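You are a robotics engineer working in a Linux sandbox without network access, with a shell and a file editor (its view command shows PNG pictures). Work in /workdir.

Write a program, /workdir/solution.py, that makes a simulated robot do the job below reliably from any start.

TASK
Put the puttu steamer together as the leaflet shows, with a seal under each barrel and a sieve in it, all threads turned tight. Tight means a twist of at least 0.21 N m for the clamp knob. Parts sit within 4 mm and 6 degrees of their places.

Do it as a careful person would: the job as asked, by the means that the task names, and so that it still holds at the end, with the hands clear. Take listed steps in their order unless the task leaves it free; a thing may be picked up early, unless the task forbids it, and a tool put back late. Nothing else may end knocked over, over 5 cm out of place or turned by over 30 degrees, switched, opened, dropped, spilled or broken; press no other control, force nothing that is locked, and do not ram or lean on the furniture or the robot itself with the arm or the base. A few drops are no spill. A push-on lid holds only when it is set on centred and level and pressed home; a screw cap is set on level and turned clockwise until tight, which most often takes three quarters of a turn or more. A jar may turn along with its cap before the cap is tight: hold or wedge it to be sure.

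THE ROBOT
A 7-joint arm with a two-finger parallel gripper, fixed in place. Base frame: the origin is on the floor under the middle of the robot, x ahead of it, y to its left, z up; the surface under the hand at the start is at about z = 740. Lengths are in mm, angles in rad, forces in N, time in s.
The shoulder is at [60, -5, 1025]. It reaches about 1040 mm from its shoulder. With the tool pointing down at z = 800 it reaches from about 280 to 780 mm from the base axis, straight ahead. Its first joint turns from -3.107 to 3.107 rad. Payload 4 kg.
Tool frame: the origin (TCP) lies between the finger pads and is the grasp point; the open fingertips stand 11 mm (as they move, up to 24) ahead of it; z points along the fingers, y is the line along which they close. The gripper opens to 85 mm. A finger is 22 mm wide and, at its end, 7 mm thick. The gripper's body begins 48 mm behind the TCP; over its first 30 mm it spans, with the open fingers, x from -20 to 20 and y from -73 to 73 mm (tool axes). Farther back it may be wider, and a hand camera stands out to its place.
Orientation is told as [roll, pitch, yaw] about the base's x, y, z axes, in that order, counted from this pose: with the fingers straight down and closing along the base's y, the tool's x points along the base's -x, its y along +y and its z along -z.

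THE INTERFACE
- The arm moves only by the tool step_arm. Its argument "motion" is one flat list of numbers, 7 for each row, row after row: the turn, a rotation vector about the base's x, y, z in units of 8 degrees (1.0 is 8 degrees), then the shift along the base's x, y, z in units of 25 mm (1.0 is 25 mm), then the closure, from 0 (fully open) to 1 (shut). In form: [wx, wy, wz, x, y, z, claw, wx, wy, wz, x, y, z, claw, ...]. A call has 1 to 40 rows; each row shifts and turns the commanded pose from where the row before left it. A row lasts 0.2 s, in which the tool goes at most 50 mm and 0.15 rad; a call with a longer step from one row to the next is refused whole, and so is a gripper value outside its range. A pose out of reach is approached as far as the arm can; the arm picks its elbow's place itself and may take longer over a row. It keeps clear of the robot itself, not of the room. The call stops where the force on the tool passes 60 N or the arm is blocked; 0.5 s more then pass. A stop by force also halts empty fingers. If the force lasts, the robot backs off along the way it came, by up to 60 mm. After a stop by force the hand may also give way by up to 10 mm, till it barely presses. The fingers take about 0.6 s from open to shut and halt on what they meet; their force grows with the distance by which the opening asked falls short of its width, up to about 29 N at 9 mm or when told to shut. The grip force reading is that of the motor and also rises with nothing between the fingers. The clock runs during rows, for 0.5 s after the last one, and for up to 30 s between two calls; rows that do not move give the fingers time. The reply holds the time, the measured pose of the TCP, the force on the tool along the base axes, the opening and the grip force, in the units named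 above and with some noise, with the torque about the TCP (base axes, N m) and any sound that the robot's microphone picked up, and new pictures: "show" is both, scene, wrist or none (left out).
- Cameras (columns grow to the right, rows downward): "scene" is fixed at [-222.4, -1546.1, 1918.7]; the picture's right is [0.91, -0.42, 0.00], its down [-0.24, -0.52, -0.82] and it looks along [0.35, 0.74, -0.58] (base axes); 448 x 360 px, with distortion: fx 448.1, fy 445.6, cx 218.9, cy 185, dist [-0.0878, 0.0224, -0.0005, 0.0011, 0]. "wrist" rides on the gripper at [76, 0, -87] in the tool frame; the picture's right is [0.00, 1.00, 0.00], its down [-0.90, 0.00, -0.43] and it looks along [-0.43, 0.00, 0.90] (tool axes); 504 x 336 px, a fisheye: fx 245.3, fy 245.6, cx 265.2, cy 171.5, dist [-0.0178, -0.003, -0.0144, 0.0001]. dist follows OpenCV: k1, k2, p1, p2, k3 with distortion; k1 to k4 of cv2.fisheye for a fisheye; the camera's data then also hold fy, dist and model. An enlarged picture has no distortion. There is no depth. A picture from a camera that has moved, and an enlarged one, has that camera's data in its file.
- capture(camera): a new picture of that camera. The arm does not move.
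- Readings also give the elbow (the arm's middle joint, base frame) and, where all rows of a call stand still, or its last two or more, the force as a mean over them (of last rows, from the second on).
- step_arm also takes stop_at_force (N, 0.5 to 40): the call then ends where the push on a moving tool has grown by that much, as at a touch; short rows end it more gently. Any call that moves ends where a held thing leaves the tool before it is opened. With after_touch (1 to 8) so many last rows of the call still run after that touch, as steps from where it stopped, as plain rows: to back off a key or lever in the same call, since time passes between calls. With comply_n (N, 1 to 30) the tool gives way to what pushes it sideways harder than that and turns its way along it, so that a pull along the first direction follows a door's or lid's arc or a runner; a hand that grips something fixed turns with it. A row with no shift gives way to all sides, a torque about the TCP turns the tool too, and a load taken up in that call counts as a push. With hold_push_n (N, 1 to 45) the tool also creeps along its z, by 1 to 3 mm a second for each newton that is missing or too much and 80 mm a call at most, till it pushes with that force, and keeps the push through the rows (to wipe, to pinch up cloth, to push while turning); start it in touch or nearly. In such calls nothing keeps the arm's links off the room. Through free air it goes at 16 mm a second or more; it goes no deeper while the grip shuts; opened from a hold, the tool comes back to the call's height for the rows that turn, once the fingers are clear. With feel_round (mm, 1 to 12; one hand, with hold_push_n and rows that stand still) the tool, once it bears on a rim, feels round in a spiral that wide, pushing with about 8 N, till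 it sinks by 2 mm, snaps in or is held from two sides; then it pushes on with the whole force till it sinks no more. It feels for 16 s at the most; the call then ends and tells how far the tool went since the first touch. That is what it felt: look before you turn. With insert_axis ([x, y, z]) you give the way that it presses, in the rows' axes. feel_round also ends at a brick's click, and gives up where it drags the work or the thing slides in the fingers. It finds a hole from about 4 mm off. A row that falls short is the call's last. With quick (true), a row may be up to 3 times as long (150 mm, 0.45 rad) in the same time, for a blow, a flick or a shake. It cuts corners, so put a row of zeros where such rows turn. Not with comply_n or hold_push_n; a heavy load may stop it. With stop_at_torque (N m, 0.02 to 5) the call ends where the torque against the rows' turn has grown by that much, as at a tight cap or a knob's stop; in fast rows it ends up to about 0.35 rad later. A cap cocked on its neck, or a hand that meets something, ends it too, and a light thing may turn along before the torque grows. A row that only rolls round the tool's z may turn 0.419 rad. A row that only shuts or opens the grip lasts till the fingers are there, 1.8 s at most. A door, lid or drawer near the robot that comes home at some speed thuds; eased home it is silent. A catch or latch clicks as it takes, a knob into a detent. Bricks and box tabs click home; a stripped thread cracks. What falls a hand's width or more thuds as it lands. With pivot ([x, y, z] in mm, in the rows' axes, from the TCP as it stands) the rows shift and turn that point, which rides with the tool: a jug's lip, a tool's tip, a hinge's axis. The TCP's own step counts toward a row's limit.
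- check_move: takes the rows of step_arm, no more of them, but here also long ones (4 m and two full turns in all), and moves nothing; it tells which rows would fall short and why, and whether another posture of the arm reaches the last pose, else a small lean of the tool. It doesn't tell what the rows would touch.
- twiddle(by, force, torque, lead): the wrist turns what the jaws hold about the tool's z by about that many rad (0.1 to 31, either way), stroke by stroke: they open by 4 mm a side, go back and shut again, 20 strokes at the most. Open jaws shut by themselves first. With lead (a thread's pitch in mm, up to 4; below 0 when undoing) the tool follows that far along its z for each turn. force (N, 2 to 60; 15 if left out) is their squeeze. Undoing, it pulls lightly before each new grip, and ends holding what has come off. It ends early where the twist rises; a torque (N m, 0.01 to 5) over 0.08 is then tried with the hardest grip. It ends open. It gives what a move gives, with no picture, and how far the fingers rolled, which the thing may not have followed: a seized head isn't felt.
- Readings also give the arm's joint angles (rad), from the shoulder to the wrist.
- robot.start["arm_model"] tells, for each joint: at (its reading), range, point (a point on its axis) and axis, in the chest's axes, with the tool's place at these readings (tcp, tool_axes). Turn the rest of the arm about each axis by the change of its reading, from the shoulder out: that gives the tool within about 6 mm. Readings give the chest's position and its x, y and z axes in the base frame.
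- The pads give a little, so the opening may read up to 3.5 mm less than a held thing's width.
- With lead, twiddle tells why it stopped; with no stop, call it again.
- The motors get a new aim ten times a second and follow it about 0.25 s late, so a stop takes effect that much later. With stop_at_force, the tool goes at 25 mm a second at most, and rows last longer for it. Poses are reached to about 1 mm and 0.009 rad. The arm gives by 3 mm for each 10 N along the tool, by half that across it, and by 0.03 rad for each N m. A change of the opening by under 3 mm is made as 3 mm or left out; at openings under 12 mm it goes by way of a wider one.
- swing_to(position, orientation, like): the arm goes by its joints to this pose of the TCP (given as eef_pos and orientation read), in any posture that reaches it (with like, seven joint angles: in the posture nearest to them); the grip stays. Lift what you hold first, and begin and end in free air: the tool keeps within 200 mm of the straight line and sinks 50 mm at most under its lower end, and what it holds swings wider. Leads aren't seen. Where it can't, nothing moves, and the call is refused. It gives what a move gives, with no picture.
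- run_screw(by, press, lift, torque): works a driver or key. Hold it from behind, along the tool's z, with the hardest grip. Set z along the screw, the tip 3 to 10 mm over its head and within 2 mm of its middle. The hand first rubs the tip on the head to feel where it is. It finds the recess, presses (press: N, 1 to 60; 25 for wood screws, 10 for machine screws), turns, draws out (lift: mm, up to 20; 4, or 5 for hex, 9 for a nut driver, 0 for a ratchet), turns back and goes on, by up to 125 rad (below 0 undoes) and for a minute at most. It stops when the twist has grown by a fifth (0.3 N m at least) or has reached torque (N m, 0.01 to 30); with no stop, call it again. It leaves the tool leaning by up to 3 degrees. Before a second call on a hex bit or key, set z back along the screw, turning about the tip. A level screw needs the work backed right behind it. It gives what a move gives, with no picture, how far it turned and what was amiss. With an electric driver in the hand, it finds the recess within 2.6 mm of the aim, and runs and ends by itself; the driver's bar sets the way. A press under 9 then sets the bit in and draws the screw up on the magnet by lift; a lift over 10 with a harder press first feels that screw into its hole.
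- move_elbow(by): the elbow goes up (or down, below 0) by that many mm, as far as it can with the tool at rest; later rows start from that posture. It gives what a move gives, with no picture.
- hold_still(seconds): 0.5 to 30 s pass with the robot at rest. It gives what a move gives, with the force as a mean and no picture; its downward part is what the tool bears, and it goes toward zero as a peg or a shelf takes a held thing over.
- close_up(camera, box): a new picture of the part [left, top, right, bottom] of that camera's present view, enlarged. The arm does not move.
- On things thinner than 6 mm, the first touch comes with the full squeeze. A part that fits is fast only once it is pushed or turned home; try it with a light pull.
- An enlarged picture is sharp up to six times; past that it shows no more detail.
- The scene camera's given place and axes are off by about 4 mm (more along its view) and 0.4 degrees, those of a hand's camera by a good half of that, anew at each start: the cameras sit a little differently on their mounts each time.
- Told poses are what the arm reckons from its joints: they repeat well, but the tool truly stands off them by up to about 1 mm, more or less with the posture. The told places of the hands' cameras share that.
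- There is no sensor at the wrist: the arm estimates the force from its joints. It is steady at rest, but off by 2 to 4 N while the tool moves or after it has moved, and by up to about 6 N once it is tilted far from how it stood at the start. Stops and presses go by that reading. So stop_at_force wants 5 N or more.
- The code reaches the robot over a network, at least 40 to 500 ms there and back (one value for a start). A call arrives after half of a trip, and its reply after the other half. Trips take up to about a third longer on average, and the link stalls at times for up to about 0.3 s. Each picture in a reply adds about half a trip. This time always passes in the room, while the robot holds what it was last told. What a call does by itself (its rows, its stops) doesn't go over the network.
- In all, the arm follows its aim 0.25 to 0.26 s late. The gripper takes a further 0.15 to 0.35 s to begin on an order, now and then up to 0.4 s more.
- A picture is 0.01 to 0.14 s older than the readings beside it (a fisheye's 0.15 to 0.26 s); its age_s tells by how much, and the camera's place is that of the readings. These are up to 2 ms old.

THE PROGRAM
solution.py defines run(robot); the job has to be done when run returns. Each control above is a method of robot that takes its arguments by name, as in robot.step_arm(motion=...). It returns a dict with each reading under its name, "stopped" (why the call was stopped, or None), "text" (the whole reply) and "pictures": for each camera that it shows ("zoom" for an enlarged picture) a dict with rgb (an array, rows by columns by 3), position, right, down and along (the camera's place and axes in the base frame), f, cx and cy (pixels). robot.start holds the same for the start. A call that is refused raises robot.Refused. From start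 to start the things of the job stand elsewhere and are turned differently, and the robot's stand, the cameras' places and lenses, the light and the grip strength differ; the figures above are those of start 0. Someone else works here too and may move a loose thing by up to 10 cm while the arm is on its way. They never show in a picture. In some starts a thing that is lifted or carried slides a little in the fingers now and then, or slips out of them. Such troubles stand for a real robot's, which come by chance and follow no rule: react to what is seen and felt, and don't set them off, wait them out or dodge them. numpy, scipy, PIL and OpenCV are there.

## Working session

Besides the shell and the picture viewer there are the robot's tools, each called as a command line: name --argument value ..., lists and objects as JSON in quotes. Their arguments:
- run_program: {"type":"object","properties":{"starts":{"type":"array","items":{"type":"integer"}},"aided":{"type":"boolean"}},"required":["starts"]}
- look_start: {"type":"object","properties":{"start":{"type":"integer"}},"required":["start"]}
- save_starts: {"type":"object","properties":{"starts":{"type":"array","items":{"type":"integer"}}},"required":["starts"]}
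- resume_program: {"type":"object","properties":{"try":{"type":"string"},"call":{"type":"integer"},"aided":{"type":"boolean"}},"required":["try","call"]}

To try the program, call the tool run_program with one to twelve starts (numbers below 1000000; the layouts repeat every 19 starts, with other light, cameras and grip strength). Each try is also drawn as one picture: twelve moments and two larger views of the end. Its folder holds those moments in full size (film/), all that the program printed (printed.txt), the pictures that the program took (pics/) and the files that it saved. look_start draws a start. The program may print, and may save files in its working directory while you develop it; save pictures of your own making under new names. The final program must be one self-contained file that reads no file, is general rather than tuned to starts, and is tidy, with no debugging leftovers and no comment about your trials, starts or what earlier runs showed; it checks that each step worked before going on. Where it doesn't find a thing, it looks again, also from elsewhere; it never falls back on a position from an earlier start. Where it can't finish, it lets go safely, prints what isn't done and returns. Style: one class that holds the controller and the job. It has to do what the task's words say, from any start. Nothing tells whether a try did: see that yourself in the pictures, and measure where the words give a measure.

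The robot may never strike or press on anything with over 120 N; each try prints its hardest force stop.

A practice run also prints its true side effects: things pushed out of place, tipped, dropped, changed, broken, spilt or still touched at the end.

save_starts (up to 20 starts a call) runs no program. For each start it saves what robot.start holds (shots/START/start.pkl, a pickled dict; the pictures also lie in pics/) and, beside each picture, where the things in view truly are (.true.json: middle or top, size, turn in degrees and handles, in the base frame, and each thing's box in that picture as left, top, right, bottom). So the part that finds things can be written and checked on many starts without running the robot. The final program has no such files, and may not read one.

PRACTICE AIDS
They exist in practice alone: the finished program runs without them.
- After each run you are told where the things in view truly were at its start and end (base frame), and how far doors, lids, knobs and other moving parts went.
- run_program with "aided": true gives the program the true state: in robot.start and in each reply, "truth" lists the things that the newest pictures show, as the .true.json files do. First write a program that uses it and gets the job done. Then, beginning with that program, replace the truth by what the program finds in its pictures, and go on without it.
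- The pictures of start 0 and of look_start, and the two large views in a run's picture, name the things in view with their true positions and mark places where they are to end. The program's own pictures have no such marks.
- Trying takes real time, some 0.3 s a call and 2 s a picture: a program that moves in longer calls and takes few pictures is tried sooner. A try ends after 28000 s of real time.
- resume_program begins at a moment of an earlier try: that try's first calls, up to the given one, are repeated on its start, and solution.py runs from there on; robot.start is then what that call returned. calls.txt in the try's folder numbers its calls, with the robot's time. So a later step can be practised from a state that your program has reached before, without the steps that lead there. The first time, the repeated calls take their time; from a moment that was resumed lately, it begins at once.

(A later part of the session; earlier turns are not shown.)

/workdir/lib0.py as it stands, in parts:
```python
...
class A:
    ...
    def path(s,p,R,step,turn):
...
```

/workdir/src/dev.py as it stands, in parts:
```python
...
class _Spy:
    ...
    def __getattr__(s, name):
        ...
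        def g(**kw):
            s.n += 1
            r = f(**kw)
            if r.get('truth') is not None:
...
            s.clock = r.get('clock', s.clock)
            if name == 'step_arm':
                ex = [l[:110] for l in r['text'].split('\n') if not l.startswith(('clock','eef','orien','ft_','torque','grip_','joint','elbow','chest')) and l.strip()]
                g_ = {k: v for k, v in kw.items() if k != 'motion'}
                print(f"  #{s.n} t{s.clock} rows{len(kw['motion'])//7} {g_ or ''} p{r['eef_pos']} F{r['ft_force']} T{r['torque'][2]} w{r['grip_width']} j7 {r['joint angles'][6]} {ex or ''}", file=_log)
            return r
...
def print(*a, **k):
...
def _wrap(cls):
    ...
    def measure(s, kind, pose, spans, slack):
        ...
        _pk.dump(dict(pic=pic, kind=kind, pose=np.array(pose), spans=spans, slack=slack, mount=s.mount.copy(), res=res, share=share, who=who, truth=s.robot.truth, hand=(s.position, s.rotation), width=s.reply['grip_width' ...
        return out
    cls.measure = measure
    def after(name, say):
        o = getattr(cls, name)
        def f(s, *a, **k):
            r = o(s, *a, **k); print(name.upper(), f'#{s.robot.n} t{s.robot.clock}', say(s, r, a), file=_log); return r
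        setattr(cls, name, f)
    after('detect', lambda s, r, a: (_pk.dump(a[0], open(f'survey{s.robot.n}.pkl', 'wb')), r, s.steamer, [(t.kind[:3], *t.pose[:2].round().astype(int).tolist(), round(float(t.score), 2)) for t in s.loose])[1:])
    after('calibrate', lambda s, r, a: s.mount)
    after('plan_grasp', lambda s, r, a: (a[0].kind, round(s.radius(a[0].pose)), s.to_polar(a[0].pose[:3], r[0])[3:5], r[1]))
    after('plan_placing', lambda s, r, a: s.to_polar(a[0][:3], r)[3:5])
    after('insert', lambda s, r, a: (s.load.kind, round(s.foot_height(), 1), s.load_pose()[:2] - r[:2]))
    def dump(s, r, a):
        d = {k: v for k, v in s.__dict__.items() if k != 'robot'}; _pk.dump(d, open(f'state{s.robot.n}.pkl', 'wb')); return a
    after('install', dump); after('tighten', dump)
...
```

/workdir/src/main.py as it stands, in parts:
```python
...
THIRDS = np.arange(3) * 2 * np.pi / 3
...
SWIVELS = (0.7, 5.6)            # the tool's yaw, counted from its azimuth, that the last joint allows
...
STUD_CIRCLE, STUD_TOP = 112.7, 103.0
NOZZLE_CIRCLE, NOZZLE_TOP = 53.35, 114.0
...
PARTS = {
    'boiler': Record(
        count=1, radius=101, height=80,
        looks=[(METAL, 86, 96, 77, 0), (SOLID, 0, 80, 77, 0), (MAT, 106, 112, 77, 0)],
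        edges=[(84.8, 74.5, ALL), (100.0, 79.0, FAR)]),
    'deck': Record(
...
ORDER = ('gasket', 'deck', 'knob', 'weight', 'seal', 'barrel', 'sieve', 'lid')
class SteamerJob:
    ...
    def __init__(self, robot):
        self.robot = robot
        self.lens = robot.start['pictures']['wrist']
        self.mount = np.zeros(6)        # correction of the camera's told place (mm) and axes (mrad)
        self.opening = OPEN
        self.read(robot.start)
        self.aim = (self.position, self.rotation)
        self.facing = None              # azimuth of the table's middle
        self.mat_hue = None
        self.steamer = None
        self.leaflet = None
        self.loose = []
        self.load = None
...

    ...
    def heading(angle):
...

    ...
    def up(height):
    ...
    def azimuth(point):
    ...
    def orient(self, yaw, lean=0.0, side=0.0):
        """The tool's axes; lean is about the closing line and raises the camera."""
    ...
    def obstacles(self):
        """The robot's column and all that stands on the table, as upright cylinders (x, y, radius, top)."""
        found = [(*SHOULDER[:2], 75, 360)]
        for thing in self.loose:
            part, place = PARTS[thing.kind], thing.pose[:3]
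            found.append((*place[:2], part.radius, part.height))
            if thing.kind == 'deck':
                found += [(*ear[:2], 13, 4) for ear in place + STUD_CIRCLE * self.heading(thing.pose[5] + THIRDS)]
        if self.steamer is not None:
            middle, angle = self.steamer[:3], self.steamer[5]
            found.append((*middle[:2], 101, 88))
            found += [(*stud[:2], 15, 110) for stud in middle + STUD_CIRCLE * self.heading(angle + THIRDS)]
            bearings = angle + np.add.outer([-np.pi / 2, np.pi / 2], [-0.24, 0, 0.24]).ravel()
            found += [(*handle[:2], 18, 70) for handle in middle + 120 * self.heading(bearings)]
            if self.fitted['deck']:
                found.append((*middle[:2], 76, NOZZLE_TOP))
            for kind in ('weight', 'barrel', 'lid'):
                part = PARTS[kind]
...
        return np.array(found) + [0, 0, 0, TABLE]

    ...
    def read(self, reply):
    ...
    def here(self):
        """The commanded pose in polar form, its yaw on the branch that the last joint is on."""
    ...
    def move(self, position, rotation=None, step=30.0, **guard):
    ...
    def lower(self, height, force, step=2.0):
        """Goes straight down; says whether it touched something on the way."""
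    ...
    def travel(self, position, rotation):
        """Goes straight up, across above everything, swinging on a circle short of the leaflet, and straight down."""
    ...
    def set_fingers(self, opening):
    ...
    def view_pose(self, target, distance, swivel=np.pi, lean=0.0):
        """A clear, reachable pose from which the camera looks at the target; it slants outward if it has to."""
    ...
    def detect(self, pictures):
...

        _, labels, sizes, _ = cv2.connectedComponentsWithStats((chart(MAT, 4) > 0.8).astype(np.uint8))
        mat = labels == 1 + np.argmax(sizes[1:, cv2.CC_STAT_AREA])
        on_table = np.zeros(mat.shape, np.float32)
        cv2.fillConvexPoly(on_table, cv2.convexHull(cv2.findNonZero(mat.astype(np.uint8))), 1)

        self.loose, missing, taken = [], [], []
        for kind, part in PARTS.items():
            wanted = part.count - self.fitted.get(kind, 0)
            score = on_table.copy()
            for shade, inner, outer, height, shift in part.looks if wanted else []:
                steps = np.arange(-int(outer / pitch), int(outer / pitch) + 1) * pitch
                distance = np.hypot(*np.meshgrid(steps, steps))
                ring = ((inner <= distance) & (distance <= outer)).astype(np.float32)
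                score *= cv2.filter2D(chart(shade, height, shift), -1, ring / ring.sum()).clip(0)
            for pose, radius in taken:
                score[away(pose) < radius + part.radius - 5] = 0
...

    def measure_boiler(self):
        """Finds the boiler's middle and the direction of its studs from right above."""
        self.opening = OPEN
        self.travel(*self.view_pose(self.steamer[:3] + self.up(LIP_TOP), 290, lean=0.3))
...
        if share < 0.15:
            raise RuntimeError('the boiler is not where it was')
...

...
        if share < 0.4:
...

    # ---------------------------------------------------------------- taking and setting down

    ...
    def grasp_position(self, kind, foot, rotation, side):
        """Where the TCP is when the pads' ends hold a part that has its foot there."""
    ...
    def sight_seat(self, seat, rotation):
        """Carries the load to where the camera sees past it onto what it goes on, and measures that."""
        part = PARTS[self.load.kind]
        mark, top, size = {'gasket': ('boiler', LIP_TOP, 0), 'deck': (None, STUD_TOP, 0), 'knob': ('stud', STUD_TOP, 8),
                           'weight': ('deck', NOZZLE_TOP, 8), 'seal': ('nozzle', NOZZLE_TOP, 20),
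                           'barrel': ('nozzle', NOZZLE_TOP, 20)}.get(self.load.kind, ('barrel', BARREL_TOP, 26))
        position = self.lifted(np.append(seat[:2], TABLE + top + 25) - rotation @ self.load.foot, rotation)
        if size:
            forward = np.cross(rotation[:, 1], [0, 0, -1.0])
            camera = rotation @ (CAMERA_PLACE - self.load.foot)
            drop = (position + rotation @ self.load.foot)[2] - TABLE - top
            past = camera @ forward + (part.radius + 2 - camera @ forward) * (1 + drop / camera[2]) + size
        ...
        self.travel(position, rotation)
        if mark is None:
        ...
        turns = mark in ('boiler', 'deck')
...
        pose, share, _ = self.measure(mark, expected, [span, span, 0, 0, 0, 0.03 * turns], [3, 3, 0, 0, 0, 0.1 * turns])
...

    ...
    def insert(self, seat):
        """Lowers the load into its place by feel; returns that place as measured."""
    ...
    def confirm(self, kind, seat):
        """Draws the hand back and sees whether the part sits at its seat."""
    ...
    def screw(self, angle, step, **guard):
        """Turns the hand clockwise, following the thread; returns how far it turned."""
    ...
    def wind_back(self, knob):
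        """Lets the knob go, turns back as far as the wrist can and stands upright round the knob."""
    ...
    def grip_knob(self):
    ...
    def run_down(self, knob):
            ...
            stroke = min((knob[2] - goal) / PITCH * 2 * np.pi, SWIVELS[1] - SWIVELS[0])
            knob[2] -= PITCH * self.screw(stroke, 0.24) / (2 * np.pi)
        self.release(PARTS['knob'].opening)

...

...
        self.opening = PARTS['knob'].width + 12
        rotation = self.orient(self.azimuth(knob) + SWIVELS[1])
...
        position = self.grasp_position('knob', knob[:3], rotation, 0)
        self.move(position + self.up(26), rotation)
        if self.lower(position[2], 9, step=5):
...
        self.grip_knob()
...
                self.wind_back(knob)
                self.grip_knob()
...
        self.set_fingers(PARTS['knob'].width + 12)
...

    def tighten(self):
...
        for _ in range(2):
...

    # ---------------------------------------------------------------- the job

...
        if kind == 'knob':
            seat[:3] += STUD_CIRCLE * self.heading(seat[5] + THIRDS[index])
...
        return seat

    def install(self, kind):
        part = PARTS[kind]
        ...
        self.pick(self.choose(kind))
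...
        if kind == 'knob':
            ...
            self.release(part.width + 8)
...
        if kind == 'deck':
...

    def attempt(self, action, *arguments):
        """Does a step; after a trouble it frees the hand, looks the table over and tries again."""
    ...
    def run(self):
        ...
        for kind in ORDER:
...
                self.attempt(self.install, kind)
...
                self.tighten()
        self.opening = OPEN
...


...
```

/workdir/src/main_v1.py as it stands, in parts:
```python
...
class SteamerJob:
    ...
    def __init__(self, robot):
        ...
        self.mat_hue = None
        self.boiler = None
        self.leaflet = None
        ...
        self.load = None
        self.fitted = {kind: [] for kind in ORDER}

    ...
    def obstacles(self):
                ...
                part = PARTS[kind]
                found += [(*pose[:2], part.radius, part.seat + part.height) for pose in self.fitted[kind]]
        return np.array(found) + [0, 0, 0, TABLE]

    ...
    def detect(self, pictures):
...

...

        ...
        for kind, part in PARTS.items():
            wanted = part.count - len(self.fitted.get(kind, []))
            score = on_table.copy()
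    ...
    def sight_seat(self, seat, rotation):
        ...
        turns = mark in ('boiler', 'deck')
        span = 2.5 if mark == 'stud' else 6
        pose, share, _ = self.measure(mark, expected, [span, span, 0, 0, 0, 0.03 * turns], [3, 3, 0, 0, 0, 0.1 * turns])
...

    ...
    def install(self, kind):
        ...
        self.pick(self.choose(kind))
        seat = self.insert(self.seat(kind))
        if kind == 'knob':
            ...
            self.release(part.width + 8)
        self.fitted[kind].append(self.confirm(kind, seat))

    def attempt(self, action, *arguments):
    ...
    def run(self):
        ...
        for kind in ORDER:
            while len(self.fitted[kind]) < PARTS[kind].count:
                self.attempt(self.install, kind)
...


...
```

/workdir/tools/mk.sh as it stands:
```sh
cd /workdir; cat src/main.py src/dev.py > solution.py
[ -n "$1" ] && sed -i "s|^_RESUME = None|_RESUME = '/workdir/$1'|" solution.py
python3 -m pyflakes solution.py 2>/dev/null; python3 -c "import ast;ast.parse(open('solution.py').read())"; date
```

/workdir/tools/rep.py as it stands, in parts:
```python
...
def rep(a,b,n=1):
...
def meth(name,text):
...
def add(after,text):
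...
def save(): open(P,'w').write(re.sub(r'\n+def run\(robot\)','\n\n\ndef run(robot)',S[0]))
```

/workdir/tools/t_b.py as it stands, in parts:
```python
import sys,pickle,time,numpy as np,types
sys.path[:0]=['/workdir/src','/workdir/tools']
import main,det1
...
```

```bash
cd /workdir; cat > /tmp/e2.py <<'EOF'
import sys; sys.path.insert(0,'/workdir/tools')
from rep import *
meth('twist','')
meth('turn_to','''
    def nudge_round(self):
        """Turns the hand a small step clockwise; returns the torque against it."""
        self.screw(0.1, 0.1)
        return self.reply['torque'][2]

    def turn_tight(self, index):
        """Turns a knob step by step till it has resisted for a while; returns the highest twist that it took."""
        self.locate_deck()
        knob = self.seat('knob', index) + [0, 0, 1, 0, 0, 0]
        self.opening = PARTS['knob'].width + 12
        rotation = self.orient(self.azimuth(knob) + SWIVELS[1])
        self.travel(self.grasp_position('knob', knob[:3], rotation, 0) + self.up(50), rotation)
        knob, share, _ = self.measure('knob', knob, [5, 5, 0, 0, 0, 0], [5, 5, 0, 0, 0, 0])
        if share < 0.3:
            raise RuntimeError('a knob is not on its stud')
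        position = self.grasp_position('knob', knob[:3], rotation, 0)
        self.move(position + self.up(26), rotation)
        if self.lower(position[2], 9, step=5):
            raise RuntimeError('the fingers met something on their way to a knob')
        drag = np.mean([self.nudge_round() for _ in range(8)])
        self.grip_knob()
        excess, twists = 0.0, []
        while excess < 0.6 and len(twists) < 160:
            if self.here()[3] < SWIVELS[0]:
                self.wind_back(knob)
                self.grip_knob()
            twists.append(self.nudge_round() - drag)
            excess = max(0.0, excess + twists[-1] - 0.14)
        self.set_fingers(PARTS['knob'].width + 12)
        print('TWISTS', len(twists), round(drag, 2), np.array(twists[-12:]), file=_log)
        return max(twists[-8:])
''')
meth('tighten','''
    def tighten(self):
        """Tightens the knobs in turn, and once more, since each one shifts the load on the others."""
        for _ in range(2):
            twists = [self.attempt(self.turn_tight, index) for index in range(3)]
        self.locate_deck()
''')
add('measure_boiler','''
    def locate_deck(self):
        """Finds the steamer anew by its deck."""
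        deck = self.steamer + [0, 0, PARTS['deck'].seat, 0, 0, 0]
        self.travel(*self.view_pose(deck[:3], 290, lean=0.3))
        pose, share, _ = self.measure('deck', deck, [24, 24, 0, 0, 0, 0.2], [30, 30, 0, 0, 0, 1])
        if share < 0.4:
            raise RuntimeError('the steamer is not where it was')
        self.steamer[[0, 1, 5]] = pose[[0, 1, 5]]
''')
S[0]=S[0].replace('self.boiler','self.steamer')
rep("        self.steamer = pose\n        return picture\n","        self.steamer[[0, 1, 5]] = pose[[0, 1, 5]]\n")
rep("pose, share, picture = self.measure('boiler', self.steamer, [8, 8, 0, 0, 0, 0.05], [10, 10, 1, 0, 0, 1])","pose, share, _ = self.measure('boiler', self.steamer, [8, 8, 0, 0, 0, 0.05], [10, 10, 0, 0, 0, 1])")
rep("self.fitted = {kind: [] for kind in ORDER}","self.fitted = dict.fromkeys(ORDER, 0)")
rep("len(self.fitted.get(kind, []))","self.fitted.get(kind, 0)")
rep("found += [(*pose[:2], part.radius, part.seat + part.height) for pose in self.fitted[kind]]",
    "found += [(*self.seat(kind, index)[:2], part.radius, part.seat + part.height) for index in range(self.fitted[kind])]")
meth('seat','''
    def seat(self, kind, index):
        """Where a part belongs."""
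        seat = self.steamer + [0, 0, PARTS[kind].seat, 0, 0, 0]
        if kind == 'knob':
            seat[:3] += STUD_CIRCLE * self.heading(seat[5] + THIRDS[index])
        elif PARTS[kind].count == 3:
            seat[:3] += NOZZLE_CIRCLE * self.heading(seat[5] + np.pi / 3 + THIRDS[index])
        return seat
''')
rep("seat = self.insert(self.seat(kind))","seat = self.insert(self.seat(kind, self.fitted[kind]))")
rep("        self.fitted[kind].append(self.confirm(kind, seat))\n","""        pose = self.confirm(kind, seat)
        if kind == 'deck':
            self.steamer[[0, 1, 5]] = pose[[0, 1, 5]]
        self.fitted[kind] += 1
""")
rep("while len(self.fitted[kind]) < PARTS[kind].count:","while self.fitted[kind] < PARTS[kind].count:")
rep("span = 2.5 if mark == 'stud' else 6","span = 3.5 if mark == 'stud' else 6")
rep("self.screw(stroke, 0.24, stop_at_torque=0.4)","self.screw(stroke, 0.24)")
rep("""            if kind == 'knob':
                self.tighten()""","""            if kind == 'knob' and not getattr(self, 'tight', 0):
                self.tighten()""")
rep("            twists = [self.attempt(self.turn_tight, index) for index in range(3)]\n","            twists = [self.attempt(self.turn_tight, index) for index in range(3)]\n        self.tight = 1\n")
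save()
s=open('/workdir/src/dev.py').read()
s=s.replace("s.boiler","s.steamer")
s=s.replace("            if r.get('truth') is not None: s.truth = r['truth']\n","""            if r.get('truth') is not None:
                s.truth = r['truth']; seen = s.__dict__.setdefault('seen', [])
                for t in s.truth:
                    c = np.array(t['centre'])
                    if not any(n == t['name'] and np.linalg.norm(c - o) < 8 for n, o in seen):
                        seen.append((t['name'], c))
                        if s.n > 20 and c[2] < 815: print('NEWPLACE', f'#{s.n}', t['name'], c, t['tilt'], file=_log)
""")
open('/workdir/src/dev.py','w').write(s)
EOF
python3 /tmp/e2.py; bash tools/mk.sh
```

```text
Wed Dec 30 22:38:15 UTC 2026
```

run_program --starts '[2,4,10,17]' --aided true

```text
start 2: the program ran to its end; ended at 1153 s after 609 calls; force stops 0; side effects: pt barrel1 on the floor; picture: runs/024_start2/film.png
truly, at the start (base frame, mm): boiler gasket middle [140.0, -604.0, 744.0], turned -134.0 degrees; nozzle deck middle [520.0, -185.0, 755.0], turned -135.0 degrees; vent weight middle [510.0, -378.0, 756.0], turned -10.0 degrees; nozzle seal middle [220.0, -182.0, 744.0], turned -156.0 degrees; puttu barrel middle [742.0, -275.0, 808.0], turned 22.0 degrees; barrel sieve middle [-90.0, -651.0, 792.0], turned -169.0 degrees; barrel lid middle [-31.0, -563.0, 756.0], turned -132.0 degrees; nozzle seal middle [321.0, -139.0, 744.0], turned -173.0 degrees; puttu barrel middle [683.0, -39.0, 808.0], turned -143.0 degrees; barrel sieve middle [74.0, -443.0, 792.0], turned -5.0 degrees; barrel lid middle [120.0, -819.0, 756.0], turned -12.0 degrees; nozzle seal middle [530.0, 56.0, 744.0], turned -60.0 degrees;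 puttu barrel middle [648.0, -382.0, 808.0], turned 37.0 degrees; barrel sieve middle [238.0, -758.0, 792.0], turned -60.0 degrees; barrel lid middle [-56.0, -771.0, 756.0], turned -76.0 degrees; clamp knob middle [-116.0, -533.0, 751.0], turned 173.0 degrees
truly, at the end (base frame, mm): boiler gasket middle [306.0, -402.0, 819.0], turned -157.0 degrees; nozzle deck middle [321.0, -399.0, 839.0], turned 103.0 degrees; vent weight middle [308.0, -403.0, 852.0], turned -29.0 degrees; nozzle seal middle [254.0, -415.0, 832.0], turned 169.0 degrees; puttu barrel middle [324.0, -350.0, 904.0], turned -11.0 degrees; barrel sieve middle [-90.0, -651.0, 792.0], turned -169.0 degrees; barrel lid middle [-31.0, -563.0, 756.0], turned -132.0 degrees; nozzle seal middle [344.0, -443.0, 832.0], turned 73.0 degrees; barrel sieve middle [74.0, -443.0, 792.0], turned -5.0 degrees; barrel lid middle [120.0, -819.0, 756.0], turned -12.0 degrees; nozzle seal middle [324.0, -352.0, 832.0], turned -120.0 degrees; puttu barrel middle [345.0, -441.0, 904.0], turned 11.0 degrees; barrel sieve middle [238.0, -758.0, 792.0], turned -60.0 degrees; barrel lid middle [-56.0, -771.0, 756.0], turned -76.0 degrees; clamp knob middle [418.0, -377.0, 840.0], turned -92.0 degrees; clamp knob middle [273.0, -511.0, 840.0], turned 157.0 degrees
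the gasket is not where it was; looking again
stopped in row 9: the held thing left the tool; the commanded pose is now the measured one; looking again
orce=force)
           ~~~~~~~~~^^^^^^^^^^^^^^^^^^^^^^^^^^^^^^^^^^^^^^^^^^^^^^^^^^^^^^^^^^^^^^^^^^^^
  File "solution.py", line 288, in move
    return self.follow(self.subdivide([start, goal], step, 0.14) + [goal] * (1 if guard else 2), **guard)
           ~~~~~~~~~~~^^^^^^^^^^^^^^^^^^^^^^^^^^^^^^^^^^^^^^^^^^^^^^^^^^^^^^^^^^^^^^^^^^^^^^^^^^^^^^^^^^^
  File "solution.py", line 263, in follow
    stopped = self.read(self.robot.step_arm(motion=[float(value) for value in rows], **guard))['stopped']
                        ~~~~~~~~~~~~~~~~~~~^^^^^^^^^^^^^^^^^^^^^^^^^^^^^^^^^^^^^^^^^^^^^^^^^^
  File "solution.py", line 979, in g
    r = f(**kw)
           ~~~~~~~~~~~~^^
Refused: row 1 steps farther than a row can; nothing moved

start 4: the program ran to its end; ended at 1190 s after 672 calls; force stops 0; side effects: none; picture: runs/024_start4/film.png
truly, at the start (base frame, mm): boiler gasket middle [577.0, -329.0, 744.0], turned 172.0 degrees; nozzle deck middle [560.0, 191.0, 755.0], turned -91.0 degrees; vent weight middle [371.0, 212.0, 756.0], turned 160.0 degrees; nozzle seal middle [369.0, 137.0, 744.0], turned 163.0 degrees; puttu barrel middle [479.0, 375.0, 808.0], turned -70.0 degrees; barrel sieve middle [537.0, -533.0, 792.0], turned -80.0 degrees; barrel lid middle [381.0, -296.0, 756.0], turned 68.0 degrees; nozzle seal middle [388.0, 290.0, 744.0], turned 167.0 degrees; puttu barrel middle [593.0, 441.0, 808.0], turned 10.0 degrees; barrel sieve middle [452.0, -609.0, 792.0], turned -9.0 degrees; barrel lid middle [602.0, -628.0, 756.0], turned 87.0 degrees; nozzle seal middle [373.0, 449.0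, 744.0], turned -66.0 degrees; puttu barrel middle [763.0, 327.0, 808.0], turned 39.0 degrees; barrel sieve middle [672.0, -494.0, 792.0], turned 45.0 degrees; barrel lid middle [371.0, -626.0, 756.0], turned 82.0 degrees; clamp knob middle [345.0, -464.0, 751.0], turned -9.0 degrees
truly, at the end (base frame, mm): boiler gasket middle [548.0, -74.0, 819.0], turned -124.0 degrees; nozzle deck middle [535.0, -73.0, 839.0], turned -96.0 degrees; vent weight middle [549.0, -75.0, 852.0], turned 103.0 degrees; nozzle seal middle [517.0, -118.0, 832.0], turned 152.0 degrees; puttu barrel middle [404.0, -240.0, 766.0], turned -144.0 degrees; barrel sieve middle [388.0, 70.0, 754.0], turned 64.0 degrees; barrel lid middle [520.0, -117.0, 857.0], turned 92.0 degrees; nozzle seal middle [603.0, -80.0, 832.0], turned 96.0 degrees; puttu barrel middle [602.0, -81.0, 904.0], turned -38.0 degrees; barrel lid middle [527.0, -25.0, 975.0], turned 133.0 degrees; nozzle seal middle [528.0, -25.0, 832.0], turned -125.0 degrees; puttu barrel middle [527.0, -25.0, 904.0], turned 11.0 degrees; barrel lid middle [601.0, -81.0, 975.0], turned 137.0 degrees; clamp knob middle [594.0, -178.0, 840.0], turned -12.0 degrees; clamp knob middle [435.0, -61.0, 840.0], turned 51.0 degrees; clamp knob middle [616.0, 18.0, 840.0], turned -171.0 degrees

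start 10: the program ran to its end; ended at 1183 s after 718 calls; force stops 0; side effects: pt barrel1 on the floor; pt sieve2 on the floor; picture: runs/024_start10/film.png
truly, at the start (base frame, mm): boiler gasket middle [490.0, -371.0, 744.0], turned -94.0 degrees; nozzle deck middle [465.0, 158.0, 755.0], turned -89.0 degrees; vent weight middle [222.0, -229.0, 756.0], turned 80.0 degrees; nozzle seal middle [289.0, 67.0, 744.0], turned -17.0 degrees; puttu barrel middle [667.0, 352.0, 808.0], turned -179.0 degrees; barrel sieve middle [741.0, -438.0, 792.0], turned -82.0 degrees; barrel lid middle [334.0, -440.0, 756.0], turned 148.0 degrees; nozzle seal middle [267.0, 191.0, 744.0], turned -14.0 degrees; puttu barrel middle [399.0, 361.0, 808.0], turned 84.0 degrees; barrel sieve middle [654.0, -628.0, 792.0], turned 135.0 degrees; barrel lid middle [259.0, -648.0, 756.0], turned -20.0 degrees; nozzle seal middle [273.0, 316.0, 744.0], turned 13.0 degrees; puttu barrel middle [632.0, -20.0, 808.0], turned 122.0 degrees; barrel sieve middle [541.0, -561.0, 792.0], turned 54.0 degrees; barrel lid middle [378.0, -629.0, 756.0], turned -14.0 degrees; clamp knob middle [306.0, -541.0, 751.0], turned -67.0 degrees
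truly, at the end (base frame, mm): boiler gasket middle [445.0, -119.0, 819.0], turned -107.0 degrees; nozzle deck middle [453.0, -106.0, 839.0], turned 148.0 degrees; vent weight middle [447.0, -118.0, 852.0], turned 119.0 degrees; nozzle seal middle [418.0, -165.0, 832.0], turned -2.0 degrees; puttu barrel middle [420.0, -71.0, 904.0], turned 140.0 degrees; barrel lid middle [460.0, -165.0, 844.0], turned 58.0 degrees; nozzle seal middle [501.0, -119.0, 832.0], turned -52.0 degrees; barrel lid middle [499.0, -119.0, 975.0], turned 37.0 degrees; nozzle seal middle [421.0, -70.0, 832.0], turned -52.0 degrees; puttu barrel middle [500.0, -119.0, 904.0], turned 107.0 degrees; barrel sieve middle [-268.0, -340.0, 14.0], turned 104.0 degrees; barrel lid middle [420.0, -71.0, 975.0], turned 38.0 degrees; clamp knob middle [500.0, -219.0, 840.0], turned -59.0 degrees; clamp knob middle [506.0, -22.0, 840.0], turned -60.0 degrees; clamp knob middle [332.0, -116.0, 840.0], turned -23.0 degrees; puttu boiler middle [434.0, -119.0, 792.0], turned -92.0 degrees
the seal did not go in: foot at 114.5
the seal did not go in: foot at 113.5
the seal did not go in: foot at 113.4
the seal does not go into its place; looking again

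start 17: the program ran to its end; ended at 1024 s after 657 calls; force stops 0; side effects: none; picture: runs/024_start17/film.png
truly, at the start (base frame, mm): boiler gasket middle [534.0, -453.0, 744.0], turned -87.0 degrees; nozzle deck middle [583.0, 100.0, 755.0], turned -91.0 degrees; vent weight middle [345.0, -112.0, 756.0], turned 158.0 degrees; nozzle seal middle [303.0, 19.0, 744.0], turned 73.0 degrees; puttu barrel middle [427.0, 365.0, 808.0], turned -38.0 degrees; barrel sieve middle [707.0, -552.0, 792.0], turned -158.0 degrees; barrel lid middle [340.0, -373.0, 756.0], turned 2.0 degrees; nozzle seal middle [417.0, 62.0, 744.0], turned -97.0 degrees; puttu barrel middle [416.0, 251.0, 808.0], turned -121.0 degrees; barrel sieve middle [571.0, -753.0, 792.0], turned 72.0 degrees; barrel lid middle [463.0, -712.0, 756.0], turned -175.0 degrees; nozzle seal middle [311.0, 210.0, 744.0], turned -87.0 degrees; puttu barrel middle [648.0, 286.0, 808.0], turned -27.0 degrees; barrel sieve middle [529.0, -594.0, 792.0], turned 85.0 degrees; barrel lid middle [361.0, -744.0, 756.0], turned 140.0 degrees; clamp knob middle [295.0, -290.0, 751.0], turned 110.0 degrees
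truly, at the end (base frame, mm): boiler gasket middle [499.0, -173.0, 819.0], turned -104.0 degrees; nozzle deck middle [507.0, -161.0, 839.0], turned 149.0 degrees; vent weight middle [500.0, -172.0, 852.0], turned 24.0 degrees; nozzle seal middle [495.0, -212.0, 848.0], turned 98.0 degrees; puttu barrel middle [427.0, 365.0, 808.0], turned -38.0 degrees; barrel sieve middle [707.0, -552.0, 792.0], turned -158.0 degrees; barrel lid middle [340.0, -373.0, 756.0], turned 2.0 degrees; nozzle seal middle [417.0, 62.0, 744.0], turned -97.0 degrees; puttu barrel middle [416.0, 251.0, 808.0], turned -121.0 degrees; barrel sieve middle [571.0, -753.0, 792.0], turned 72.0 degrees; barrel lid middle [463.0, -712.0, 756.0], turned -175.0 degrees; nozzle seal middle [313.0, 210.0, 744.0], turned -85.0 degrees; puttu barrel middle [648.0, 286.0, 808.0], turned -27.0 degrees; barrel sieve middle [529.0, -594.0, 792.0], turned 85.0 degrees; barrel lid middle [361.0, -744.0, 756.0], turned 140.0 degrees; clamp knob middle [385.0, -171.0, 840.0], turned 108.0 degrees
the seal did not go in: foot at 118.8
the seal did not go in: foot at 118.9
the seal did not go in: foot at 118.8
the seal does not go into its place; looking again
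the seal did not go in: foot at 119.0
the seal did not go in: foot at 118.3
the seal left the fingers; looking again
the seal did not go in: foot at 121.2
the seal did not go in: foot at 121.3
the seal did not go in: foot at 119.6
the seal does not go into its place; looking again
Traceback (most recent call last):
  File "solution.py", line 1058, in run
    j.run()
    ~~~~~^^
  File "solution.py", line 956, in run
    self.attempt(self.install, kind)
    ~~~~~~~~~~~~^^^^^^^^^^^^^^^^^^^^
  File "solution.py", line 948, in attempt
    raise RuntimeError('gave up')
RuntimeError: gave up
```

```bash
cd /workdir; for k in 4; do echo == $k; awk '/^TIGHTEN/,0' runs/024_start$k/log.txt | grep -vE "^  #|PLAN_PLAC|^INSTALL" | sed -e 's/np.float64//g' -e 's/\[0. 0. 0.\]//' | cut -c1-170; done; grep -h TWISTS runs/024*/log.txt; grep -E "NEWPLACE|PRINT" runs/024_start{2,10}/log.txt | cut -c1-150
```

```text
== 4
TIGHTEN #465 t814.2 ()
PLAN_GRASP #465 t814.2 ('weight', 376, array([3.4, 0. ]), 0)
FIT 042_pick_weight #467 share 1.00 at [370.73 212.09 740.  ] d [-0.52  0.84  0.  ]  err [-0.27  0.09  0.  ]
NEWPLACE #471 vent weight [371. 212. 767.] 0
FIT 043_sight_seat_deck #473 share 0.69 at [548.83 -74.07 824.  ] d [-0.14  0.41  0.  ] [0.   0.   0.28] err [0.31 0.42 0.  ]
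FIT 044_measure_load_weight #474 share 0.69 at [545.96 -74.03 889.9 ] d [0.28 0.65 0.  ]  err [-0.04 -0.03 -0.1 ]
INSERT #477 t837.4 ('weight', (95.7), array([ 0.12, -0.26]))
FIT 045_confirm_weight #480 share 0.85 at [547.94 -74.77 834.42] d [-0.89 -0.71 -1.58]  err [-1.06  0.23 -1.58]
PLAN_GRASP #480 t840.4 ('seal', 338, array([3.14, 0.  ]), -1)
FIT 046_pick_seal #482 share 0.47 at [369.51 138.16 740.  ] d [ 0.76 -0.59  0.  ]  err [0.51 1.16 0.5 ]
NEWPLACE #486 nozzle seal [370. 138. 757.] 0
FIT 047_sight_seat_nozzle #488 share 0.85 at [ 516.17 -117.83  740.  ] d [-1.04 -0.48  0.  ]  
FIT 048_measure_load_seal #489 share 0.43 at [ 482.48 -126.82  890.3 ] d [-0.06  0.48  0.  ]  err [ 0.48  1.18 -0.2 ]
INSERT #492 t860.9 ('seal', (110.2), array([-0.19,  0.07]))
FIT 049_confirm_seal #495 share 0.15 at [ 515.88 -118.    830.77] d [-0.29 -0.17  2.77]  err [ -0.12   0.   -13.73]
PLAN_GRASP #495 t863.5 ('seal', 439, array([3.53, 0.  ]), -1)
FIT 050_pick_seal #497 share 0.50 at [387.95 290.96 740.  ] d [-0.8  -0.29  0.  ]  err [-0.05  0.96  0.5 ]
NEWPLACE #501 nozzle seal [388. 291. 756.] 0
FIT 051_sight_seat_nozzle #503 share 0.85 at [602.31 -79.91 740.  ] d [0.34 0.63 0.  ]  
FIT 052_measure_load_seal #504 share 0.44 at [566.82 -74.47 890.78] d [0.69 1.24 0.  ]  err [0.82 0.53 0.28]
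INSERT #507 t885.2 ('seal', (109.8), array([ 0.12, -0.06]))
FIT 053_confirm_seal #510 share 0.15 at [601.78 -80.13 830.98] d [-0.53 -0.22  2.98]  err [-0.22  0.87 -9.52]
PLAN_GRASP #510 t887.7 ('seal', 548, array([3.14, 0.  ]), -1)
FIT 054_pick_seal #512 share 0.50 at [373.44 449.38 740.  ] d [-0.31  0.63  0.  ]  err [0.44 0.38 0.5 ]
NEWPLACE #516 nozzle seal [374. 448. 756.] 0
FIT 055_sight_seat_nozzle #518 share 0.84 at [526.74 -24.59 740.  ] d [-0.98  0.95  0.  ]  
FIT 056_measure_load_seal #519 share 0.44 at [492.01 -23.05 889.81] d [-0.14  0.56  0.  ]  err [1.01 0.95 0.31]
INSERT #522 t911.4 ('seal', (109.9), array([-0.13,  0.03]))
FIT 057_confirm_seal #525 share 0.31 at [526.64 -24.87 831.55] d [-0.1  -0.28  3.55]  err [-1.36  0.13  4.05]
PLAN_GRASP #525 t914.0 ('barrel', 563, array([3.14, 0.  ]), 0)
FIT 058_pick_barrel #527 share 0.83 at [479.41 375.5  740.  ] d [ 0.66 -0.75  0.  ]  err [ 0.41  0.5  -0.5 ]
FIT 059_sight_seat_nozzle #533 share 0.83 at [ 516.37 -117.56  740.  ] d [-0.84 -0.21  0.  ]  
FIT 060_measure_load_barrel #534 share 0.68 at [ 478.99 -107.24  889.4 ] d [1.15 0.28 0.  ]  err [ 1.99 -0.24 -0.1 ]
INSERT #537 t938.4 ('barrel', (96.7), array([ 1.26, -0.63]))
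FIT 061_confirm_barrel #541 share 0.86 at [ 516.67 -118.13  837.36] d [ 0.3  -0.58  1.36]  err [0.67 0.87 0.86]
PLAN_GRASP #541 t943.8 ('barrel', 691, array([3.14, 0.2 ]), 0)
FIT 062_pick_barrel #543 share 0.93 at [592.57 440.99 740.  ] d [ 1.32 -0.26  0.  ]  err [-0.43 -0.01 -0.5 ]
FIT 063_sight_seat_nozzle #549 share 0.69 at [602.16 -80.73 740.  ] d [ 0.19 -0.18  0.  ]  
FIT 064_measure_load_barrel #550 share 0.85 at [558.52 -74.05 986.09] d [0.96 0.09 0.  ]  err [ 0.52 -0.05  0.59]
INSERT #553 t970.6 ('barrel', (96.9), array([ 0.46, -0.53]))
FIT 065_confirm_barrel #557 share 0.88 at [602.18 -80.81 837.74] d [ 0.02 -0.09  1.74]  err [0.18 0.19 1.24]
PLAN_GRASP #557 t976.2 ('barrel', 773, array([3.14, 0.4 ]), 0)
FIT 066_pick_barrel #559 share 0.93 at [763.28 327.61 740.  ] d [2.03 1.36 0.  ]  err [ 0.28  0.61 -0.5 ]
FIT 067_sight_seat_nozzle #565 share 0.72 at [526.75 -25.19 740.  ] d [-0.97  0.35  0.  ]  
FIT 068_measure_load_barrel #566 share 0.86 at [478.5  -22.46 889.81] d [-0.34  0.66  0.  ]  err [0.5  0.54 0.31]
INSERT #569 t1001.4 ('barrel', (96.9), array([-0.13,  0.61]))
FIT 069_confirm_barrel #573 share 0.88 at [526.7  -24.97 837.88] d [-0.05  0.22  1.88]  err [-0.3   0.03  1.38]
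PLAN_GRASP #573 t1006.8 ('sieve', 713, array([3.14, 0.2 ]), 0)
NEWPLACE #574 puttu barrel [ 401. -242.  766.] 90
FIT 070_pick_sieve #575 share 0.81 at [ 537.19 -533.22  740.  ] d [ 0.94 -1.97  0.  ]  err [ 0.19 -0.22  0.  ]
NEWPLACE #579 barrel sieve [ 537. -533.  804.] 1
FIT 071_sight_seat_barrel #581 share 0.18 at [ 513.03 -121.8   836.  ] d [-4.18 -4.45  0.  ]  
FIT 072_measure_load_sieve #582 share 0.71 at [ 472.7  -106.84  995.4 ] d [-0.01 -1.33  0.  ]  err [-0.3  -0.84 -0.6 ]
INSERT #586 t1034.6 ('sieve', (132.1), array([-0.03, -0.14]))
FIT 073_confirm_sieve #589 share 0.82 at [ 512.71 -121.35  853.18] d [-0.32  0.44 -5.32]  err [-0.29  0.65 -0.82]
PLAN_GRASP #589 t1037.2 ('sieve', 725, array([3.14, 0.2 ]), 0)
FIT 074_pick_sieve #591 share 0.86 at [ 452.16 -608.72  740.  ] d [-1.59  0.03  0.  ]  err [0.16 0.28 0.  ]
NEWPLACE #595 barrel sieve [ 453. -610.  804.] 0
FIT 075_sight_seat_barrel #597 share 0.48 at [600.86 -80.6  836.  ] d [-1.11 -0.06  0.  ]  err [-1.14  0.4  -0.5 ]
FIT 076_measure_load_sieve #598 share 0.79 at [556.63 -73.58 995.4 ] d [ 0.74 -0.15  0.  ]  err [-0.37  0.42  0.4 ]
INSERT #602 t1065.4 ('sieve', (132.5), array([-0.16, -1.01]))
FIT 077_confirm_sieve #605 share 0.46 at [600.99 -81.14 858.98] d [ 0.13 -0.53  0.48]  err [-0.01 -0.14 -0.02]
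PLAN_GRASP #605 t1068.2 ('sieve', 786, array([3.14, 0.4 ]), 0)
FIT 078_pick_sieve #607 share 0.84 at [ 672.01 -494.09  740.  ] d [ 0.76 -0.34  0.  ]  err [ 0.01 -0.09  0.  ]
NEWPLACE #611 barrel sieve [ 672. -494.  805.] 0
NEWPLACE #612 barrel sieve [378.  29. 754.] 99
NEWPLACE #613 barrel sieve [379.  39. 754.] 99
FIT 079_sight_seat_barrel #613 share 0.46 at [525.71 -24.94 836.  ] d [-2.01  0.6   0.  ]  err [-1.29  0.06 -0.5 ]
NEWPLACE #614 barrel sieve [382.  52. 754.] 99
FIT 080_measure_load_sieve #614 share 0.39 at [478.28 -23.4  995.7 ] d [-0.   -0.85  0.  ]  err [ 0.28 -0.4  -0.3 ]
NEWPLACE #615 barrel sieve [388.  70. 754.] 99
INSERT #618 t1096.1 ('sieve', (132.9), array([-0.66, -0.16]))
FIT 081_confirm_sieve #621 share 0.74 at [524.98 -24.94 855.7 ] d [-0.73  0.   -2.8 ]  err [-0.02  0.06 -3.3 ]
PLAN_GRASP #621 t1098.7 ('lid', 437, array([3.14, 0.  ]), 0)
FIT 082_pick_lid #623 share 0.79 at [ 376.68 -298.32  740.  ] d [-7.07 -4.57  0.  ]  err [-0.32  0.68 -0.5 ]
NEWPLACE #627 barrel lid [ 377. -298.  768.] 0
FIT 083_sight_seat_barrel #629 share 0.18 at [ 522.56 -111.75  836.  ] d [5.35 5.59 0.  ]  
FIT 084_measure_load_lid #630 share 0.72 at [ 469.98 -105.49  996.6 ] d [ 0.44 -0.1   0.  ]  err [-0.02  0.51  0.1 ]
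INSERT #633 t1120.0 ('lid', (214.9), array([-0.47, -0.61]))
FIT 085_confirm_lid #637 share 0.03 at [ 522.43 -111.89  962.85] d [-0.13 -0.14  3.85]  err [  2.43   5.11 121.35]
PLAN_GRASP #637 t1125.5 ('lid', 698, array([3.14, 0.1 ]), 0)
FIT 086_pick_lid #639 share 0.91 at [ 371.46 -625.44  740.  ] d [-2.29 -1.69  0.  ]  err [ 0.46  0.56 -0.5 ]
NEWPLACE #643 barrel lid [ 371. -625.  768.] 0
FIT 087_sight_seat_barrel #645 share 0.58 at [600.53 -80.92 836.  ] d [-1.44 -0.38  0.  ]  err [-1.47  0.08 -0.5 ]
FIT 088_measure_load_lid #646 share 0.72 at [ 551.55  -72.45 1004.2 ] d [ 0.29 -0.17  0.  ]  err [ 0.55  0.55 -0.3 ]
INSERT #649 t1151.2 ('lid', (219.8), array([ 0.52, -0.32]))
FIT 089_confirm_lid #653 share 0.70 at [601.45 -80.59 960.46] d [0.92 0.34 1.46]  err [0.45 0.41 0.96]
PLAN_GRASP #653 t1156.2 ('lid', 829, array([3.14, 0.5 ]), 0)
FIT 090_pick_lid #655 share 0.77 at [ 601.77 -627.62  740.  ] d [-1.98 -1.37  0.  ]  err [-0.23  0.38 -0.5 ]
NEWPLACE #659 barrel lid [ 602. -628.  768.] 0
FIT 091_sight_seat_barrel #661 share 0.49 at [525.92 -25.24 836.  ] d [-1.8  0.3  0. ]  err [-1.08 -0.24 -0.5 ]
FIT 092_measure_load_lid #662 share 0.58 at [468.48 -22.32 996.11] d [ 0.36 -0.43  0.  ]  err [ 0.48 -0.32 -0.39]
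INSERT #665 t1182.1 ('lid', (219.9), array([0.67, 0.2 ]))
FIT 093_confirm_lid #669 share 0.49 at [526.55 -24.39 964.92] d [0.63 0.84 5.92]  err [-0.45  0.61  5.42]
END [('gasket', [548.0, -74.0, 819.0], 0), ('deck', [535.0, -73.0, 839.0], 0), ('weight', [549.0, -75.0, 852.0], 0), ('seal', [517.0, -118.0, 832.0], 0), ('barrel', [404.
TWISTS 48 0.02 [-0.01 -0.15  0.07  0.03  0.24  0.11  0.16  0.18  0.23  0.32  0.15  0.42]
TWISTS 45 0.05 [ 0.05 -0.06 -0.01  0.07  0.31  0.27 -0.11  0.31  0.39  0.22  0.11  0.39]
TWISTS 43 0.03 [ 0.06  0.04  0.05  0.04  0.06 -0.03 -0.09  0.08  0.16  0.31  0.32  0.47]
TWISTS 4 0.06 [0.34 0.2  0.21 0.52]
TWISTS 4 0.05 [0.1  0.35 0.4  0.39]
TWISTS 2 0.0 [0.61 0.7 ]
TWISTS 49 0.11 [0.08 0.07 0.02 0.13 0.07 0.21 0.15 0.22 0.25 0.27 0.27 0.27]
TWISTS 44 0.18 [0.06 0.07 0.05 0.06 0.23 0.16 0.   0.1  0.27 0.23 0.33 0.51]
TWISTS 43 0.13 [-0.   -0.03  0.12  0.13  0.1   0.09 -0.    0.03  0.07  0.32  0.31  0.42]
TWISTS 6 0.15 [0.28 0.18 0.16 0.18 0.31 0.34]
TWISTS 3 0.15 [0.45 0.4  0.3 ]
TWISTS 7 0.15 [0.3  0.22 0.18 0.15 0.2  0.22 0.51]
TWISTS 48 0.02 [ 0.03  0.    0.04 -0.01  0.09  0.05  0.11  0.24  0.27  0.28  0.32  0.48]
TWISTS 40 0.01 [0.17 0.07 0.29 0.11 0.18 0.2  0.11 0.25 0.07 0.26 0.33 0.25]
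TWISTS 43 0.01 [-0.   -0.05 -0.02 -0.06 -0.03  0.1   0.11 -0.03  0.18  0.2   0.34  0.57]
TWISTS 4 0.03 [0.52 0.35 0.12 0.23]
TWISTS 3 -0.01 [-0.02  0.44  0.54]
TWISTS 3 0.06 [0.46 0.37 0.43]
TWISTS 49 0.08 [-0.02  0.07  0.01  0.09  0.2   0.11  0.15  0.32  0.24  0.14  0.25  0.34]
TWISTS 41 0.1 [0.15 0.08 0.19 0.13 0.02 0.13 0.16 0.16 0.24 0.37 0.28 0.28]
TWISTS 44 0.04 [-0.06  0.02  0.07 -0.02 -0.01  0.17 -0.01  0.07  0.19  0.32  0.46  0.57]
TWISTS 5 0.07 [0.14 0.29 0.38 0.29 0.28]
TWISTS 3 0.06 [0.39 0.47 0.5 ]
TWISTS 3 0.07 [0.2  0.58 0.6 ]
runs/024_start2/log.txt:NEWPLACE #33 boiler gasket [  87. -639.  745.] 0
runs/024_start2/log.txt:PRINT the gasket is not where it was; looking again
runs/024_start2/log.txt:NEWPLACE #57 boiler gasket [  81. -634.  756.] 0
runs/024_start2/log.txt:NEWPLACE #74 nozzle deck [ 520. -185.  767.] 0
runs/024_start2/log.txt:NEWPLACE #188 clamp knob [-116. -533.  763.] 0
runs/024_start2/log.txt:NEWPLACE #485 vent weight [ 509. -379.  769.] 0
runs/024_start2/log.txt:NEWPLACE #500 nozzle seal [ 221. -184.  756.] 0
runs/024_start2/log.txt:NEWPLACE #515 nozzle seal [ 323. -138.  756.] 0
runs/024_start2/log.txt:NEWPLACE #530 nozzle seal [531.  56. 757.] 0
runs/024_start2/log.txt:NEWPLACE #588 puttu barrel [ 148. -352.  769.] 91
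runs/024_start2/log.txt:PRINT stopped in row 9: the held thing left the tool; the commanded pose is now the measured one; looking again
runs/024_start2/log.txt:NEWPLACE #589 puttu barrel [-292. -268.   75.] 84
runs/024_start2/log.txt:NEWPLACE #590 puttu barrel [-396. -308.   26.] 90
runs/024_start2/log.txt:PRINT orce=force)
runs/024_start10/log.txt:NEWPLACE #38 boiler gasket [ 493. -371.  756.] 0
runs/024_start10/log.txt:NEWPLACE #55 nozzle deck [464. 158. 767.] 0
runs/024_start10/log.txt:NEWPLACE #119 clamp knob [ 306. -541.  763.] 0
runs/024_start10/log.txt:NEWPLACE #475 vent weight [ 222. -229.  768.] 0
runs/024_start10/log.txt:NEWPLACE #490 nozzle seal [294.  68. 756.] 2
runs/024_start10/log.txt:NEWPLACE #505 nozzle seal [273. 196. 758.] 12
runs/024_start10/log.txt:PRINT the seal did not go in: foot at 114.5
runs/024_start10/log.txt:PRINT the seal did not go in: foot at 113.5
runs/024_start10/log.txt:PRINT the seal did not go in: foot at 113.4
runs/024_start10/log.txt:PRINT the seal does not go into its place; looking again
runs/024_start10/log.txt:NEWPLACE #524 nozzle seal [273. 197. 770.] 10
runs/024_start10/log.txt:NEWPLACE #525 nozzle seal [274. 197. 749.] 10
runs/024_start10/log.txt:NEWPLACE #562 nozzle seal [273. 317. 757.] 0
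runs/024_start10/log.txt:NEWPLACE #620 puttu barrel [ 145. -372.  661.] 34
runs/024_start10/log.txt:NEWPLACE #621 puttu barrel [ 108. -367.  424.] 31
runs/024_start10/log.txt:NEWPLACE #622 puttu barrel [-415. -458.   26.] 90
runs/024_start10/log.txt:NEWPLACE #623 puttu barrel [-439. -597.   26.] 90
runs/024_start10/log.txt:NEWPLACE #624 puttu barrel [-443. -620.   26.] 90
runs/024_start10/log.txt:NEWPLACE #625 barrel sieve [ 541. -560.  804.] 0
runs/024_start10/log.txt:NEWPLACE #641 barrel sieve [ 741. -438.  804.] 0
runs/024_start10/log.txt:NEWPLACE #657 barrel sieve [ 654. -627.  804.] 0
runs/024_start10/log.txt:NEWPLACE #673 barrel lid [ 335. -439.  767.] 0
runs/024_start10/log.txt:NEWPLACE #682 barrel sieve [-206. -216.   31.] 104
runs/024_start10/log.txt:NEWPLACE #683 barrel sieve [-218. -224.   20.] 105
runs/024_start10/log.txt:NEWPLACE #684 barrel sieve [-268. -340.   14.] 99
runs/024_start10/log.txt:NEWPLACE #689 barrel lid [ 259. -648.  767.] 0
runs/024_start10/log.txt:NEWPLACE #705 barrel lid [ 378. -628.  768.] 0
```

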